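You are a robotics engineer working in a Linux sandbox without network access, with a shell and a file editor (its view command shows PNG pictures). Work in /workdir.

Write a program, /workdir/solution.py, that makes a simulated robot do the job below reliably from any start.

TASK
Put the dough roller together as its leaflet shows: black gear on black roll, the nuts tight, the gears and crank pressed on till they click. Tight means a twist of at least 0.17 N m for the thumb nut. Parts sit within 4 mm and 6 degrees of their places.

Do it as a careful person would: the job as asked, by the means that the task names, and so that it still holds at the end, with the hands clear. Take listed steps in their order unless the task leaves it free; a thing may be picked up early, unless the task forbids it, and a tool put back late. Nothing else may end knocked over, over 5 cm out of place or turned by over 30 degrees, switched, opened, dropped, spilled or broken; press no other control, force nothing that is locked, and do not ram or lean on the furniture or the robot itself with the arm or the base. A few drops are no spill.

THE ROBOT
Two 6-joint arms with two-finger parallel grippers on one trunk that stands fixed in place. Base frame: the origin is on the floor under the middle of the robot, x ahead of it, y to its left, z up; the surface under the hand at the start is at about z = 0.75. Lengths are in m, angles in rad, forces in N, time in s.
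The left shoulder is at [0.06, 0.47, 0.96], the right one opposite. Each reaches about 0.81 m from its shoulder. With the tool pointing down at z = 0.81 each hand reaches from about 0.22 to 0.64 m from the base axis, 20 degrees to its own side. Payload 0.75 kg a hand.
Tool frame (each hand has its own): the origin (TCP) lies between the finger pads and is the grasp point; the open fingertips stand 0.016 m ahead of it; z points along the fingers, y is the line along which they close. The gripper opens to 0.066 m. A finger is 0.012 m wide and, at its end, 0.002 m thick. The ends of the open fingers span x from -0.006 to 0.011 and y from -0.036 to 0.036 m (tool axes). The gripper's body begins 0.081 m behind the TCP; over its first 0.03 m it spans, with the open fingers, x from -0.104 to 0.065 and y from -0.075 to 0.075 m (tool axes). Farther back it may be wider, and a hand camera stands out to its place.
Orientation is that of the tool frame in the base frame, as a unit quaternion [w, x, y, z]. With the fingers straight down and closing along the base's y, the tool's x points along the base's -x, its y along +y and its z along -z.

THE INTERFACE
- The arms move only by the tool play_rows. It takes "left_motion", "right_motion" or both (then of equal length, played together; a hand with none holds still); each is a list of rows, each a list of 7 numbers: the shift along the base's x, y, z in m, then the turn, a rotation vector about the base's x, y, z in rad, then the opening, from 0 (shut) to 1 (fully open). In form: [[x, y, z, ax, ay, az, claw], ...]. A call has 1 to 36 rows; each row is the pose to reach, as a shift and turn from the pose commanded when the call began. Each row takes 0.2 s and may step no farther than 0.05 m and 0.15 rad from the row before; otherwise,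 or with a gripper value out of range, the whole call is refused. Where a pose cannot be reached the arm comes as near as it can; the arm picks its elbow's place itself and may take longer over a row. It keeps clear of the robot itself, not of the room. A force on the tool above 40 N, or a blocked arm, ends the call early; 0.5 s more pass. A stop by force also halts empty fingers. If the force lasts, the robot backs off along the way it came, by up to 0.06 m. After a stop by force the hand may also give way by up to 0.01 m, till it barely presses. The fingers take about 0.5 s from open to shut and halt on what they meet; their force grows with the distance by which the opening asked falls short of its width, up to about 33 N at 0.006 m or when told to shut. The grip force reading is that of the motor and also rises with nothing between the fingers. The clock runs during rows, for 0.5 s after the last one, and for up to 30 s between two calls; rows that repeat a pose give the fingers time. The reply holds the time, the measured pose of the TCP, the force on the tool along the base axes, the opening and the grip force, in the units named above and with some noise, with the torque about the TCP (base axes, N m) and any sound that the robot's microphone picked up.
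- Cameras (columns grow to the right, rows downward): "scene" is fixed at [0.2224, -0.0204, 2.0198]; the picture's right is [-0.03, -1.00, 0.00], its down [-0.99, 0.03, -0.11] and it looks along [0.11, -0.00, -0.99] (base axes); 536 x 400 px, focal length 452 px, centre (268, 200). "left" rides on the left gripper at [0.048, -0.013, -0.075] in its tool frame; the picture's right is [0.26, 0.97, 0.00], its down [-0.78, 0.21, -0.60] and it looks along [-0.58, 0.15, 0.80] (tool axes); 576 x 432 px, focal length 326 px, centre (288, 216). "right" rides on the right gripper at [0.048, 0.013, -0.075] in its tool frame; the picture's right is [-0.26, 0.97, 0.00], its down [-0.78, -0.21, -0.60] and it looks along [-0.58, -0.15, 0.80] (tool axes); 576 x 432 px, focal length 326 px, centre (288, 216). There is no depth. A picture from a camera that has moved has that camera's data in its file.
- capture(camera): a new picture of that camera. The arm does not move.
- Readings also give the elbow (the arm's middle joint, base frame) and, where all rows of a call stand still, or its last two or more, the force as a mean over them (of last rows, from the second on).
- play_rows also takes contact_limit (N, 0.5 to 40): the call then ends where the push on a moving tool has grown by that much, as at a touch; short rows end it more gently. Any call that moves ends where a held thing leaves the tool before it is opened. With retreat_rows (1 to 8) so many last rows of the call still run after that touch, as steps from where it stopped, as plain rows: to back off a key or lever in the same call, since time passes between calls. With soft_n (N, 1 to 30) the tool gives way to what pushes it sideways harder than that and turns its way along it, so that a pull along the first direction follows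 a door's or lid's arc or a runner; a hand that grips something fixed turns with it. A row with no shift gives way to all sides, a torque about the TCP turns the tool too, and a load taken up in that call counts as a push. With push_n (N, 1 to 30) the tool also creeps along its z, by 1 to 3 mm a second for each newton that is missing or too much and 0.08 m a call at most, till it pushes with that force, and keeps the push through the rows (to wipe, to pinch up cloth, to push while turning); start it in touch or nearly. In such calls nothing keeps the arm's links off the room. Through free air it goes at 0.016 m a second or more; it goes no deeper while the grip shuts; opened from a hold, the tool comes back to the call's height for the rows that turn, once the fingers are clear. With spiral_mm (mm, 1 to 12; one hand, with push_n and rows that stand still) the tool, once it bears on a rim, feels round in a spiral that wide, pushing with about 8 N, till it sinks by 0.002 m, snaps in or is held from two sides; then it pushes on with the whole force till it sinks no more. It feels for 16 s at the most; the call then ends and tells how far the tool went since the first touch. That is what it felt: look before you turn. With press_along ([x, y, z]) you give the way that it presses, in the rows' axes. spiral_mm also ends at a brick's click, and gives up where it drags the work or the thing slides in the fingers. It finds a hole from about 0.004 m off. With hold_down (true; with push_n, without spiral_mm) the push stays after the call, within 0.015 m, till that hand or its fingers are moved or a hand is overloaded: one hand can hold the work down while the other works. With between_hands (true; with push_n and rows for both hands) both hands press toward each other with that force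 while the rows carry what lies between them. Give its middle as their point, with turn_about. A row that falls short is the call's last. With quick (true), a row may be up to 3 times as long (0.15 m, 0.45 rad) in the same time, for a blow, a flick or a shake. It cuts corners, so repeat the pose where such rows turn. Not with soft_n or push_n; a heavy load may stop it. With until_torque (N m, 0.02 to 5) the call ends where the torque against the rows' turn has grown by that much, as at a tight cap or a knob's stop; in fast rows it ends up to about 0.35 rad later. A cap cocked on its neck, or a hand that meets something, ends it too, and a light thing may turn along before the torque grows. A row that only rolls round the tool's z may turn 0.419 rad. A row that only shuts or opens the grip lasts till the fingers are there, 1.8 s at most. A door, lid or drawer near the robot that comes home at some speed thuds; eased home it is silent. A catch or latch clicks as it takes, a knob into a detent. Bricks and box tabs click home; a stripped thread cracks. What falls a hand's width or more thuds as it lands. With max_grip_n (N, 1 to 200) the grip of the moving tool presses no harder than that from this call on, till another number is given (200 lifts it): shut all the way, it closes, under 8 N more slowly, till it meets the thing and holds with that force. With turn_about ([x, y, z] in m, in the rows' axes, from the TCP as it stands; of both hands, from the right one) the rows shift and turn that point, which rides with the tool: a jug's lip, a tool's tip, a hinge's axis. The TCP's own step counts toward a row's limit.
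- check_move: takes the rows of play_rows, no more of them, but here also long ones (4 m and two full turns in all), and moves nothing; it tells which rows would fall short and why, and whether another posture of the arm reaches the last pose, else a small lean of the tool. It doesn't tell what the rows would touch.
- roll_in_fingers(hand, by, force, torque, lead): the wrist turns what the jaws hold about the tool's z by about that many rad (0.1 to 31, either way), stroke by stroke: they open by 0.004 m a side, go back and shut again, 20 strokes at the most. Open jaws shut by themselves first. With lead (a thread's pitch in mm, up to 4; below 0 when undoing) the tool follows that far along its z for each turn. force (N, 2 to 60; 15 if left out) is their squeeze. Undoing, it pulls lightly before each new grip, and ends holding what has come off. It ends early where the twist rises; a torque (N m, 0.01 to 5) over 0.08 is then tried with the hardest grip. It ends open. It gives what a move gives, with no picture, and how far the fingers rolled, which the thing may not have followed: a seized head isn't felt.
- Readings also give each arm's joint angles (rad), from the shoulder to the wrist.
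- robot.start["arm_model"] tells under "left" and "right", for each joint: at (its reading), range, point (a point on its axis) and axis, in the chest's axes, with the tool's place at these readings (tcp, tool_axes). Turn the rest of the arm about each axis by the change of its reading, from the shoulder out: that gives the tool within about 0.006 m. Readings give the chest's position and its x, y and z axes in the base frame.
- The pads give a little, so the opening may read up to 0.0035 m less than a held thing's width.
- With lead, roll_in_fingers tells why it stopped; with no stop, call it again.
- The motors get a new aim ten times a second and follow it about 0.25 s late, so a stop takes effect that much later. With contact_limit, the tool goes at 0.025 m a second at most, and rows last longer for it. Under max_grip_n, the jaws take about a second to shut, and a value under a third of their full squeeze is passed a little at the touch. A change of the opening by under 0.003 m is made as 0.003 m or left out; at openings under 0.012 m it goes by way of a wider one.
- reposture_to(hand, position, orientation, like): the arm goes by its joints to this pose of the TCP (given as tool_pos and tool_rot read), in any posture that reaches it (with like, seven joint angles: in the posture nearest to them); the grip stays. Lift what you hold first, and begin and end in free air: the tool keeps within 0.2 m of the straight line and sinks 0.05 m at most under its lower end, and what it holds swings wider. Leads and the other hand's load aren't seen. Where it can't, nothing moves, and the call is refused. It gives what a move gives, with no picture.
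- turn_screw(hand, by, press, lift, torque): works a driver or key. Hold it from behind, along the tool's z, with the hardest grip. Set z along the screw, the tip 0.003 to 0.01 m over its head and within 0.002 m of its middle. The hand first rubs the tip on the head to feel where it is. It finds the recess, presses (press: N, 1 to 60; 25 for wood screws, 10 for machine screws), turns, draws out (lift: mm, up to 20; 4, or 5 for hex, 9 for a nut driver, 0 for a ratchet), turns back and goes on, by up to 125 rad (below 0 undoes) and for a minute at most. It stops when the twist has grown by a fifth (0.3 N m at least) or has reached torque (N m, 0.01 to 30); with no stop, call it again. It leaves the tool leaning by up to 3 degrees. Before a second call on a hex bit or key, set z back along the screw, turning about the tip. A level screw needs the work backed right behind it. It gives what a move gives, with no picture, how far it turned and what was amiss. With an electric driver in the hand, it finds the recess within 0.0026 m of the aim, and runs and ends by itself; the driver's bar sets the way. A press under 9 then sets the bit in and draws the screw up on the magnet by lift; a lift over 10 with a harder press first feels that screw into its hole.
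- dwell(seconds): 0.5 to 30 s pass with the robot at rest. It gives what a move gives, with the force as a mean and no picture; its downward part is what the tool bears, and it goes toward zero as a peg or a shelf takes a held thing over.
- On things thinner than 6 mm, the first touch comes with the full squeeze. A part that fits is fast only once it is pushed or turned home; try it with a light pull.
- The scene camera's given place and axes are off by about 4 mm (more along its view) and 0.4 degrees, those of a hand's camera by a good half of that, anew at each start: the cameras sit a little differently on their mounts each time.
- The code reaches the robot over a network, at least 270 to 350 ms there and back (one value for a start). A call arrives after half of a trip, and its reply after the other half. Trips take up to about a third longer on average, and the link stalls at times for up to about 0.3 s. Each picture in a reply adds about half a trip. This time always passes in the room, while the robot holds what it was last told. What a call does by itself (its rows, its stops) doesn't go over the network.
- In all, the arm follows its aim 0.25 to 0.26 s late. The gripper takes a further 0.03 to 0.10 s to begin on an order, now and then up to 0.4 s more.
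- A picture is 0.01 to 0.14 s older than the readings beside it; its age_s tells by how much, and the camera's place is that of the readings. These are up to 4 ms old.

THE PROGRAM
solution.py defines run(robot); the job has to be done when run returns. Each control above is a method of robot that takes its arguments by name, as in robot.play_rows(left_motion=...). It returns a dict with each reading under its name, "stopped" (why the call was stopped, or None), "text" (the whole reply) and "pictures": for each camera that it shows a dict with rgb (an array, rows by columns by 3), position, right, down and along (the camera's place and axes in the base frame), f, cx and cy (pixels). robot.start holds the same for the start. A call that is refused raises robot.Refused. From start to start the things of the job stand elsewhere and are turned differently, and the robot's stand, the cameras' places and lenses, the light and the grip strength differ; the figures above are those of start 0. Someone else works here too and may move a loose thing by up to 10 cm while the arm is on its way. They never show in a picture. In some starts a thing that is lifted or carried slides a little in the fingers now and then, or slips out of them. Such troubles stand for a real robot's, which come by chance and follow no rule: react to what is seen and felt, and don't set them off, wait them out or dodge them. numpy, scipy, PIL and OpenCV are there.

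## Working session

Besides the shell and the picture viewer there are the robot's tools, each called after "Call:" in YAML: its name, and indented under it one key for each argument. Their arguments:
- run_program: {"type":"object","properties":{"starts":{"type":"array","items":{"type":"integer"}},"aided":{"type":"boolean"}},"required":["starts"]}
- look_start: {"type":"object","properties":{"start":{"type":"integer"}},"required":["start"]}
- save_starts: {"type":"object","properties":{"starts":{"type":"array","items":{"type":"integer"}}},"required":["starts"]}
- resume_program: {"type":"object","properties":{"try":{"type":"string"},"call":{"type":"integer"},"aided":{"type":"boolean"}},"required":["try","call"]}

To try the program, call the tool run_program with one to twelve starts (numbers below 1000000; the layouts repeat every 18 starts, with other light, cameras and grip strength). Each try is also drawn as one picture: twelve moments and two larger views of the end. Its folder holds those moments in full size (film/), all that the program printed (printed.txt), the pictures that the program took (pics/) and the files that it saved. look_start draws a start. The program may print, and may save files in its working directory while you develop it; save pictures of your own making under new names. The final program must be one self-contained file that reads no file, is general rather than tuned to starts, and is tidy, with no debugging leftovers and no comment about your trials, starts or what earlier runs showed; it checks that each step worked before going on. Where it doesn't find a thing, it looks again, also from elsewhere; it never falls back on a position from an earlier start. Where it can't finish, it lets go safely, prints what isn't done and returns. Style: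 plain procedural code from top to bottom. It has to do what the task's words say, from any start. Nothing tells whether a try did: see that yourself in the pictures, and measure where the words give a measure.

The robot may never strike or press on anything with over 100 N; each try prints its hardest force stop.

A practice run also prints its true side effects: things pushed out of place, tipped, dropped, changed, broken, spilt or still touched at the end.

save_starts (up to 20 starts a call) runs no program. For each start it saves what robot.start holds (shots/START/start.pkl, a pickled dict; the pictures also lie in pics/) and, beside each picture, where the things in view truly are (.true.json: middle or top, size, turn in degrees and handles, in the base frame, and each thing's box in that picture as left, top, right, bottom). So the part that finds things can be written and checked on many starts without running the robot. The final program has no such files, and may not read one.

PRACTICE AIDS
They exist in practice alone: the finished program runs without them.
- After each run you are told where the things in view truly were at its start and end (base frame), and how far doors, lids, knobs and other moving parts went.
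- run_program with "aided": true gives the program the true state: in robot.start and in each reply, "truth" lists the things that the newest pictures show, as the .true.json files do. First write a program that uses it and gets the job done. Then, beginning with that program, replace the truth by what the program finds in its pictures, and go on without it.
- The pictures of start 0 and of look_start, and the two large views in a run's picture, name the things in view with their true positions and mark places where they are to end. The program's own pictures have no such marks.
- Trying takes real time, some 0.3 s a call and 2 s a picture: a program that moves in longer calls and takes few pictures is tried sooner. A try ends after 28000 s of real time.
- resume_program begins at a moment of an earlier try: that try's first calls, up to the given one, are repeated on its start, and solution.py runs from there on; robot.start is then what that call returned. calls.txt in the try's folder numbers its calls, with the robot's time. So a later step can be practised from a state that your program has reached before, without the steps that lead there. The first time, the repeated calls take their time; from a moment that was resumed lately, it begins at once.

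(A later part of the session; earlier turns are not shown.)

```bash
cd /workdir && wc -l src/*.py
```

```text
   175 src/10_geom.py
    96 src/20_parts.py
   117 src/30_kinematics.py
   335 src/40_vision.py
    79 src/45_calibration.py
   243 src/50_finding.py
   134 src/55_clearance.py
   219 src/60_moving.py
   185 src/65_survey.py
    86 src/70_grasps.py
   171 src/72_planning.py
   192 src/75_handling.py
   133 src/77_pushing.py
   330 src/80_fitting.py
   143 src/85_frame.py
   177 src/90_job.py
  2815 total
```

```bash
cd /workdir && cat src/50_finding.py src/65_survey.py
```

```text
# ---------------------------------------------------------------- finding things on the table

SURE = 0.55
CELL = 0.003
MAP = np.stack(np.meshgrid(np.arange(0.2, 1.0, CELL), np.arange(-0.8, 0.65, CELL), [0.765], indexing='ij'), -1)[:, :, 0].astype(np.float32)


def things_named(*names):
    return [thing for thing in THINGS if thing['shape']['name'] in names]


def loose_things():
    return [thing for thing in THINGS if thing['state'] == 'loose']


def all_but(thing):
    return [other for other in THINGS if other is not thing]


def middle_of(thing):
    return apply(thing['T'], thing['shape']['middle'])


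def lying_at(point, yaw):
    return poses(np.r_[point[:2], TABLE_Z], turns(2, yaw))


def floor_under(points):
    """The height of the table, a board or the frame's base under each point."""
    height = np.full(np.shape(points)[:-1], TABLE_Z)
    for thing in things_named('rack board', 'gear board', 'frame'):
        corner = thing['shape']['solids'][0].max((0, 1))
        height[np.all(np.abs(apply(inv(thing['T']), points)[..., :2]) < corner[:2], -1)] = TABLE_Z + corner[2]
    return height


def upright_turn(up):
    """The turn that brings this direction of a shape upward."""
    axis = np.cross(up, EZ)
    return turn(unit(axis + 1e-9 * EX) * np.arctan2(norm(axis), up @ EZ))


def resting_turns(shape):
    """All the ways in which a loose thing may be turned."""
    ups = []
    for rest in shape['rests']:
        for tilt in np.radians((0,) + shape['tilts']):
            for a in np.linspace(0, 2 * np.pi, 1 if tilt == 0 else 8, endpoint=False):
                up = upright_turn(rest).T @ (np.sin(tilt) * np.cos(a), np.sin(tilt) * np.sin(a), np.cos(tilt))
                axis = shape['round_about']
                gaps = [norm(up - u) if axis is None else abs(np.arccos(up @ axis * 0.9999) - np.arccos(u @ axis * 0.9999)) for u in ups]
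                gaps += [norm(up * (-1, -1, 1) - u) for u in ups if shape['twofold']]
                if min(gaps, default=1) > 0.7 * np.radians(shape['tilts'][0]):
                    ups.append(up)
    yaws = turns(2, np.radians(np.arange(0, 360, shape['yaw_step'])))
    return np.concatenate([yaws @ upright_turn(up) for up in ups])


def resting_poses(shape, turned, eye, spot, floor):
    """The shape turned in these ways, resting on the floor, with its middle on the line from the eye to the spot."""
    heights = floor - ((shape['corners'] - shape['middle']) @ turned[:, 2].T).min(0)
    middles = eye + (spot - eye) * ((heights - eye[2]) / (spot[2] - eye[2]))[:, None]
    return poses(middles - turned @ shape['middle'], turned)


def lies_flat(shape, T):
    along = None if shape['round_about'] is None else T[2, :3] @ shape['round_about']
    return np.max(shape['rests'] @ T[2, :3]) > 0.99999 or (along is not None and abs(along) < 0.002)


def settled(shape, T):
    """The pose put right by what is known of lying things: they touch what they lie on, and mostly lie flat."""
    rest = shape['rests'][np.argmax(shape['rests'] @ T[2, :3])]
    if shape['round_about'] is not None and abs(T[2, :3] @ shape['round_about']) < 0.7:
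        rest = unit(T[2, :3] * (1 - shape['round_about']))
    points = np.vstack([shape['corners'], shape['edge']])
    if rest @ T[2, :3] > np.cos(0.09) and np.ptp(floor_under(apply(T, points))) == 0:
        T = nudged(T, np.r_[0, 0, 0, np.cross(T[:3, :3] @ rest, EZ)], apply(T, shape['middle']))
    points = apply(T, points)
    height = (points[:, 2] - floor_under(points)).min()
    return shifted(T, -height * EZ) if -0.005 < height < 0.003 else T


def unexplained(view, colour, known):
    """Where the picture shows this colour (for steel: sharp edges) outside the things already known."""
    image, free = view['image'], view['free'].copy()
    if colour in ('steel', 'white'):
        slope = np.hypot(cv2.Sobel(image, cv2.CV_32F, 1, 0), cv2.Sobel(image, cv2.CV_32F, 0, 1)).mean(2) / 8
        share = cv2.dilate(edge_strength(slope / 2), np.ones((3, 3))) * cv2.dilate(colour_share(view, image, 'steel'), np.ones((3, 3)))
    else:
        share = colour_share(view, image, colour)
    for thing in known:
        for k, solid in enumerate(thing['shape']['solids']):
            corners = apply(thing['T'], solid)
            if thing['shape']['tint'] != 'wood':
                paint_over(view, free, corners.reshape(-1, 3), 3)
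            elif colour in ('steel', 'white'):
                for side in range(4):
                    paint_over(view, free, (corners if k else corners[:, [side - 1, side]]).reshape(-1, 3), 3)
    return share, free


def clues(views, shape, count, known, margin=0.006):
    """The spots on the table that look most like this kind of thing."""
    total, weight = 0, 0.02
    for view in views:
        share, free = unexplained(view, shape['tint'], known)
        uv, depth = project(view, MAP)
        rays = view['T'][:3, 3] - MAP
        sharpness = (pixels(free, uv) > 200) * (depth > 0.02) * np.minimum(MM * view['f'] / norm(rays), 1) * unit(rays)[..., 2] ** 4
        total, weight = total + sharpness * pixels(share, uv), weight + sharpness
    in_reach = np.min([norm(MAP - arm['shoulder']) for arm in ARMS.values()], 0) < 0.9
    evidence = (total / weight * on_table(MAP, margin) * in_reach).astype(np.float32)
    evidence = cv2.GaussianBlur(evidence, (0, 0), min(0.45 * shape['radius'], 0.05) / CELL)
    spots = []
    for _ in range(count):
        peak = np.unravel_index(evidence.argmax(), evidence.shape)
        if evidence[peak] > 0.04:
            spots.append(MAP[peak].astype(float))
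            evidence[norm(MAP - MAP[peak]) < 0.9 * shape['radius'] + 0.005] = 0
    return spots


def on_table(points, margin):
    x, y = points[..., 0] - TABLE['near'], points[..., 1] - TABLE['right']
    return (x > margin) & (x < TABLE['depth'] - margin) & (y > margin) & (y < TABLE['length'] - margin)


def best_views(views, spot, radius, count):
    """The views that show a spot best, each from another side than the ones before it."""
    around = spot + radius * np.c_[circle(0.8, sides=8), np.full(8, 0.2)]
    rays = [view['T'][:3, 3] - spot for view in views]
    merits = np.array([unblocked(view, around, things_named('frame', 'leaflet', 'cover')).mean() ** 2 * view['f'] / norm(ray) * unit(ray)[2]
                       for view, ray in zip(views, rays)])
    chosen = []
    while len(chosen) < count and merits.max(initial=0) > 20:
        k = merits.argmax()
        chosen.append(views[k])
        merits *= np.clip(norm(unit(rays) - unit(rays[k])) / 0.4, 0.3, 1)
        merits[k] = 0
    return chosen


def judge(views, shape, found, others):
    """Adds to a fit how well edges and colour bear it out."""
    shares = found['counts'] / max(found['counts'].sum(), 1)
    inside, beside = shares @ [colour_fit(view, shape, seen, others) for view, seen in zip(views, found['seen'])]
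    colour = 0.4 + 0.6 * inside - 0.1 * beside if shape['tint'] == 'steel' else inside - 0.5 * beside
    found['quality'] = (shares @ found['edges']) * (0.5 + 0.5 * colour) * min(1, found['counts'].sum() / 30)
    return found


def rack_places(name):
    """Where on the boards this kind of thing is kept."""
    places = {'drive roll': [('rack board', (-26.3, -125.6, 29), 0)], 'idler roll': [('rack board', (-26.3, -63.6, 29), 0)],
              'white gear': [('gear board', (69, -5, 25), 0)], 'black gear': [('gear board', (129, -5, 25), 0)]}
    slots = [('rack board', (0, y, 8), yaw) for y in (35.2, 120.2) for yaw in (0, np.pi)] * (name in ('guard', 'chute'))
    return [things_named(board)[0]['T'] @ pose(np.array(place) * MM, turn(yaw * EZ)) for board, place, yaw in places.get(name, slots)]


def examine(views, shape, spot, reach, others, likely=()):
    """The pose near a spot in which this kind of thing fits the views best. Of poses that fit alike, the one that explains more
    edges is taken, or the one that is turned like a likely pose. Over the frame a thing may lie high up."""
    views = best_views(views, spot, shape['radius'], 4)
    if not views:
        return dict(quality=0)
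    if 'turned' not in shape:
        shape['turned'] = resting_turns(shape)
    floor, likely = floor_under(spot[None])[0], list(likely) + rack_places(shape['name'])
    lifts = [0] + [0.055] * int(floor > BOARD_Z + 0.001)
    guesses = [T for T in likely if norm((apply(T, shape['middle']) - spot)[:2]) < 0.05]
    for view, count in zip(views, (4, 3)):
        eye = view['T'][:3, 3]
        for level in floor + np.array(lifts):
            for _, T in scan(view, shape, resting_poses(shape, shape['turned'], eye, spot, level), reach, count):
                guesses.append(resting_poses(shape, T[None, :3, :3], eye, apply(T, shape['middle']), level)[0])

    def refined(T, views, reaches):
        found = judge(views, shape, fit(views, shape, T, belief([0.01] * 3 + [0.25] * 3), reaches, others, 1.5), others)
        corners = apply(found['T'], shape['corners'])
        height = (corners[:, 2] - floor_under(corners)).min()
        skin = apply(found['T'], shape['skin'][::5])
        shared = [np.mean(depth_outside(other['shape'], apply(inv(other['T']), skin)) < 0.001) for other in others
                  if 'board' not in other['shape']['name'] and other['shape']['name'] != 'frame' and norm(middle_of(other) - spot) < 0.1]
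        found['quality'] *= np.interp(height, (-0.012, -0.005, 0.012 + 2 * lifts[-1], 0.04 + 2 * lifts[-1]), (0.6, 1, 1, 0.7))
        found['quality'] *= np.interp(max(shared, default=0), (0.15, 0.4), (1, 0.4))
        familiar = sum(norm(difference(aligned(shape, found['T'], T), T)[3:]) < 0.5 for T in likely)
        return dict(found, merit=found['quality'] * np.sqrt(found['counts'].sum()) * (1 + 0.04 * familiar))
    fits = []
    for found in sorted([refined(T, views[:3], (9, 6, 4, 3)) for T in guesses], key=lambda found: -found['merit']):
        fits += [found] * all(mismatch(shape, found['T'], other['T']) > 0.002 for other in fits)
    return dict(max([refined(found['T'], views, (5, 4, 3, 2)) for found in fits[:3]], key=lambda found: found['merit']), views=views)


def find(views, name, wanted=1, others=THINGS):
    """The best places for so many things of a kind."""
    shape, fits = KINDS[name], []
    racked = [apply(T, shape['middle']) for T in rack_places(name)[::2]]
    spots = clues(views, shape, wanted + 3, others)
    for spot in racked + spots if len(racked) == 1 else spots[:1] + racked + spots[1:]:
        if sum(found['quality'] > SURE for found in fits) >= wanted:
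            break
        reach = 0.008 + 0.4 * shape['radius']
        found = examine(views, shape, spot, reach, others)
        if 0.25 < found['quality'] < SURE:
            found = max(found, examine(views, shape, apply(found['T'], shape['middle']), reach, others), key=lambda f: f['quality'])
        twins = [f for f in fits if found['quality'] > 0 and norm(apply(f['T'], shape['middle']) - apply(found['T'], shape['middle'])) < 0.015]
        if found['quality'] > max([f['quality'] for f in twins], default=0):
            fits = [f for f in fits if all(f is not twin for twin in twins)] + [found]
    return sorted(fits, key=lambda found: -found['quality'])[:wanted]


def find_table(views):
    """The table's near edge and its right end, where the wall is: the lines across which the pictures change most."""
    def line_score(points, across):
        total, count = 0, 1
        for view in views:
            a, b = (pixels(view['image'], project(view, points + s * across)[0]).astype(np.float32) for s in (-1, 1))
            seen = in_sight(view, points - across) & in_sight(view, points + across) & (norm(points - view['T'][:3, 3]) < (0.7 if view['arm'] else 3))
            total, count = total + np.sum(seen * edge_strength(norm(a - b) / 5), 1), count + seen.sum(1)
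        return total / (count + 20)
    xs, ys = np.arange(0.2, 0.42, MM), np.arange(-0.8, -0.55, MM)
    near = line_score(np.stack(np.broadcast_arrays(xs[:, None], np.linspace(-0.58, 0.4, 100), TABLE_Z), -1), 0.002 * EX)
    TABLE['near'] = xs[cv2.blur(near, (1, 3)).argmax()]
    ends = np.stack(np.broadcast_arrays(TABLE['near'] + np.linspace(0.02, 0.7, 70), ys[:, None], TABLE_Z), -1)
    right = line_score(ends, 0.002 * EY) + line_score(ends + TABLE['length'] * EY, 0.002 * EY)
    TABLE['right'] = ys[cv2.blur(right, (1, 3)).argmax()]


def find_landmark(scene, name, spot, reach, yaws):
    """Finds a big thing that stands flat on the table, near a spot of the scene picture."""
    shape = KINDS[name]
    guesses = lying_at(spot, np.radians(np.arange(-90 - yaws, -89 + yaws, shape['yaw_step'])))
    fits = []
    for _, T in scan(scene, shape, guesses, reach, 3):
        T = resting_poses(shape, T[None, :3, :3], scene['T'][:3, 3], apply(T, shape['middle']), TABLE_Z)[0]
        T = lying_at(T[:3, 3], np.arctan2(T[1, 0], T[0, 0]))
        fits.append(judge([scene], shape, fit([scene], shape, T, belief(LYING_FLAT), (7, 5, 3, 2), doubt=3), ()))
    found = max(fits, key=lambda f: f['quality'])
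    THINGS.append(dict(shape=shape, T=found['T'], state='fixed', quality=found['quality']))
    return THINGS[-1]


# ---------------------------------------------------------------- looking round

RNG = np.random.default_rng(1)
SIGHTINGS = []
SPOT_IN_PICTURE = unit([0, -0.25, 1])


def viewpoints(arm, targets, distances, steepness, margin, tries=600, lowest=0):
    """Random postures in which the hand's camera looks at one of the targets from free air."""
    azimuth, elevation = RNG.uniform(0, 2 * np.pi, tries), np.radians(RNG.uniform(*steepness, tries))
    R = turns(2, azimuth) @ turns(1, np.pi / 2 + elevation) @ turns(2, RNG.uniform(0, 2 * np.pi, tries))
    eyes = np.reshape(targets, (-1, 3))[RNG.integers(np.size(targets) // 3, size=tries)] - R[:, :, 2] * RNG.uniform(*distances, (tries, 1))
    tools = poses(eyes, R @ upright_turn(SPOT_IN_PICTURE)) @ inv(arm['mount'])
    qs = postures(arm, tools[(tools[:, 2, :] @ np.c_[hand_points(OPEN), np.ones(120)].T).min(1) > lowest]).reshape(-1, 6)
    qs = qs[(np.abs(qs[:, 4]) > 0.3) & (np.abs(qs[:, 3]) < 1.9) & (qs[:, 2] > 0.45)][:tries // 4]
    return qs[clearance(arm, qs, OPEN, obstacles()[::4]) > margin] if len(qs) else qs


def joint_distance(qs, q):
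    return norm((qs - q) * (2, 2, 1.5, 1, 1.5, 0.6))


def visit(arm, qs):
    """Takes a picture from each posture that can be reached, the nearest first."""
    views, qs = [], list(qs)
    park(other_arm(arm))
    while qs:
        try:
            travel(arm, qs.pop(int(joint_distance(np.array(qs), arm['q']).argmin())))
            views.append(look(arm['hand']))
        except Setback:
            pass
    return views


def sharpness_over(view, cells):
    rays = view['T'][:3, 3] - cells
    return in_sight(view, cells) * np.minimum(0.36 / norm(rays), 1) ** 2 * unit(rays)[:, 2] ** 2


def sweep(arm, cells, wanted, count):
    """Pictures that between them show these cells of the table; wanted tells how much each cell still needs."""
    park(other_arm(arm))
    qs = viewpoints(arm, cells, (0.3, 0.42), (55, 90), 0.025, 1500, 0.93)
    if not len(qs):
        return []
    covers = np.array([sharpness_over(dict(arm['sample view'], T=T), cells) for T in tool_pose(arm, qs) @ arm['mount']])
    chosen = []
    for _ in range(count):
        best = np.argmax(covers @ wanted)
        chosen.append(qs[best])
        wanted *= 1 - 0.75 * covers[best]
        covers[joint_distance(qs, qs[best]) < 0.6] = 0
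    return visit(arm, chosen)


def table_cells():
    cells = MAP[::8, ::8].reshape(-1, 3).astype(float)
    return cells[on_table(cells, 0) & (cells[:, 0] < TABLE['near'] + 0.53) & (cells[:, 1] < TABLE['right'] + 1.13)]


def survey():
    """Finds the frame and what stands round it, calibrates both arms on them and returns pictures of the whole table."""
    for arm in ARMS.values():
        reposture(arm, resting_aim(arm, arm['q']) - (0, 0.15, 0, 0, 0, 0))
        reposture(arm, resting_aim(arm, parking_posture(arm)))
    scene = look('scene')
    TABLE.update(right=-0.75)
    frame = find_landmark(scene, 'frame', clues([scene], KINDS['frame'], 1, (), 0.07)[0], 0.06, 36)
    for name, offset, reach in (('rack board', (0, 0.29, 0), 0.11), ('gear board', (0, -0.35, 0), 0.11), ('leaflet', (0.29, -0.04, 0), 0.12)):
        find_landmark(scene, name, frame['T'][:3, 3] + offset, reach, 26)
    TABLE.update(right=-0.56)
    views = [scene]
    sightings = sightings_of(frame, views, fit(views, frame['shape'], frame['T'], belief(LYING_FLAT), (3, 2), doubt=3))
    for arm in ARMS.values():
        qs = viewpoints(arm, middle_of(frame), (0.27, 0.36), (42, 90), 0.028, 2000, 0.96)
        chosen = [qs[joint_distance(qs, arm['q']).argmin()]]
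        while len(chosen) < 6:
            chosen.append(qs[np.min([joint_distance(qs, q) for q in chosen], 0).argmax()])
        seen = visit(arm, chosen)
        find_mount(arm, seen)
        arm['sample view'] = dict(seen[0], image=None, joints=dict(seen[0]['joints']))
        sightings += [sighting for view in seen for sighting in sight_frame(frame, view)]
        views += seen
    calibrate(sightings, views)
    find_table(views)
    cells = table_cells()
    wanted = np.prod([1 - 0.5 * sharpness_over(view, cells) for view in views], 0)
    for arm, count in ((ARMS['right'], 7), (ARMS['left'], 4)):
        views += sweep(arm, cells, wanted, count)
    for reaches in ((8, 6, 4, 3, 2), (3, 2)):
        sightings = []
        for thing in things_named('frame', 'rack board', 'gear board'):
            sightings += sightings_of(thing, views, fit(views, thing['shape'], thing['T'], belief(LYING_FLAT), reaches, all_but(thing), 3))
        calibrate(sightings, views)
    find_table(views)
    SIGHTINGS.extend(sightings)
    return views


def look_round(centre=None, radius=0.0):
    """New pictures of the whole table, or of what lies within a radius of a spot."""
    cells = table_cells()
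    cells = cells if centre is None else cells[norm(cells - centre) < radius]
    wanted, views = np.ones(len(cells)), []
    for arm in ARMS.values() if centre is None else [nearer_arm(centre)]:
        arm['claw'] = 1.0
        views += sweep(arm, cells, wanted, 6 if centre is None else 4) if len(cells) else []
    return views


PARTS = {'cover': 1, 'guard': 1, 'block': 2, 'bar': 2, 'idler roll': 1, 'drive roll': 1, 'black gear': 1, 'white gear': 1, 'crank': 1,
         'nut': 4, 'tray': 1, 'chute': 1}


def take_stock(views, least):
    """Adds the parts that the views show to the known things. Returns the names of those still missing."""
    for name, count in PARTS.items():
        missing = count - len(things_named(name))
        for found in find(views, name, missing) if missing else ():
            note('stock', name, round(found['quality'], 2), truth_error(KINDS[name], found['T']))  #dev
            if found['quality'] > least:
                THINGS.append(dict(shape=KINDS[name], T=settled(KINDS[name], found['T']), state='loose', views=[]))
    return [name for name, count in PARTS.items() if len(things_named(name)) < count]


def nearer_arm(spot):
    return min(ARMS.values(), key=lambda arm: norm(spot - arm['shoulder']))


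def close_views(arm, points, count, others, taken=()):
    """Pictures of some points from near by, each from another side than the pictures already taken."""
    spot = points.mean(0)
    radius = norm(points - spot).max()
    park(other_arm(arm))
    arm['claw'] = 1.0
    for farther in (0, 0.06, 0.12):
        qs = viewpoints(arm, spot, (0.11 + 0.8 * radius + farther, 0.16 + 1.6 * radius + farther), (32, 82), 0.016, 1600)
        if len(qs) > 12:
            break
    qs = qs[np.argsort(joint_distance(qs, arm['q']))[:50]]
    cameras = tool_pose(arm, qs) @ arm['mount']
    rays = cameras[:, :3, 3] - spot
    merits = np.array([unblocked(dict(arm['sample view'], T=T), points, others).mean() ** 2 for T in cameras]) / norm(rays)
    merits *= (0.5 + unit(rays)[:, 2]) / (1 + 0.15 * joint_distance(qs, arm['q']))
    sides, chosen = [unit(view['T'][:3, 3] - spot) for view in taken], []
    while len(chosen) < min(count, len(qs)):
        k = np.argmax(merits * np.prod([np.minimum(norm(unit(rays) - side) / 0.7, 1) for side in sides], 0))
        chosen.append(qs[k])
        sides.append(unit(rays[k]))
    return visit(arm, chosen)


def marks_of(thing):
    return apply(thing['T'], thing['shape']['edge'][evenly(np.arange(len(thing['shape']['edge'])), 24)])


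def inspect(thing):
    """Looks closely at a loose part to learn how it lies. If it is no longer there, it is searched for."""
    shape, others = thing['shape'], all_but(thing)
    for attempt in range(4):
        arm, views = nearer_arm(middle_of(thing)), []
        for count in (2, 1):
            views += close_views(arm, marks_of(thing), count, others, views)
            found = examine(views, shape, middle_of(thing), 0.008 + 0.3 * shape['radius'], others, [thing['T']])
            note('inspect', shape['name'], round(found['quality'], 2), found['quality'] and truth_error(shape, found['T']))  #dev
            found['quality'] and snap('inspect', found['views'], shape, found['seen'])  #dev
            if not 0.25 < found['quality'] < 0.6:
                break
        if found['quality'] > 0.45 - 0.03 * attempt:
            thing.update(T=settled(shape, found['T']), views=found['views'])
            return
        search(thing, look_round(middle_of(thing), 0.14) if attempt == 0 else look_round())
    raise Setback(f"the {shape['name']} is not to be found")


def search(thing, views):
    """Looks for a part that is no longer where it was."""
    for found in find(views, thing['shape']['name'], 1, all_but(thing)):
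        note('search', thing['shape']['name'], round(found['quality'], 2), truth_error(thing['shape'], found['T']))  #dev
        if found['quality'] > 0.3:
            thing['T'] = settled(thing['shape'], found['T'])
            thing.pop('way', None)
```

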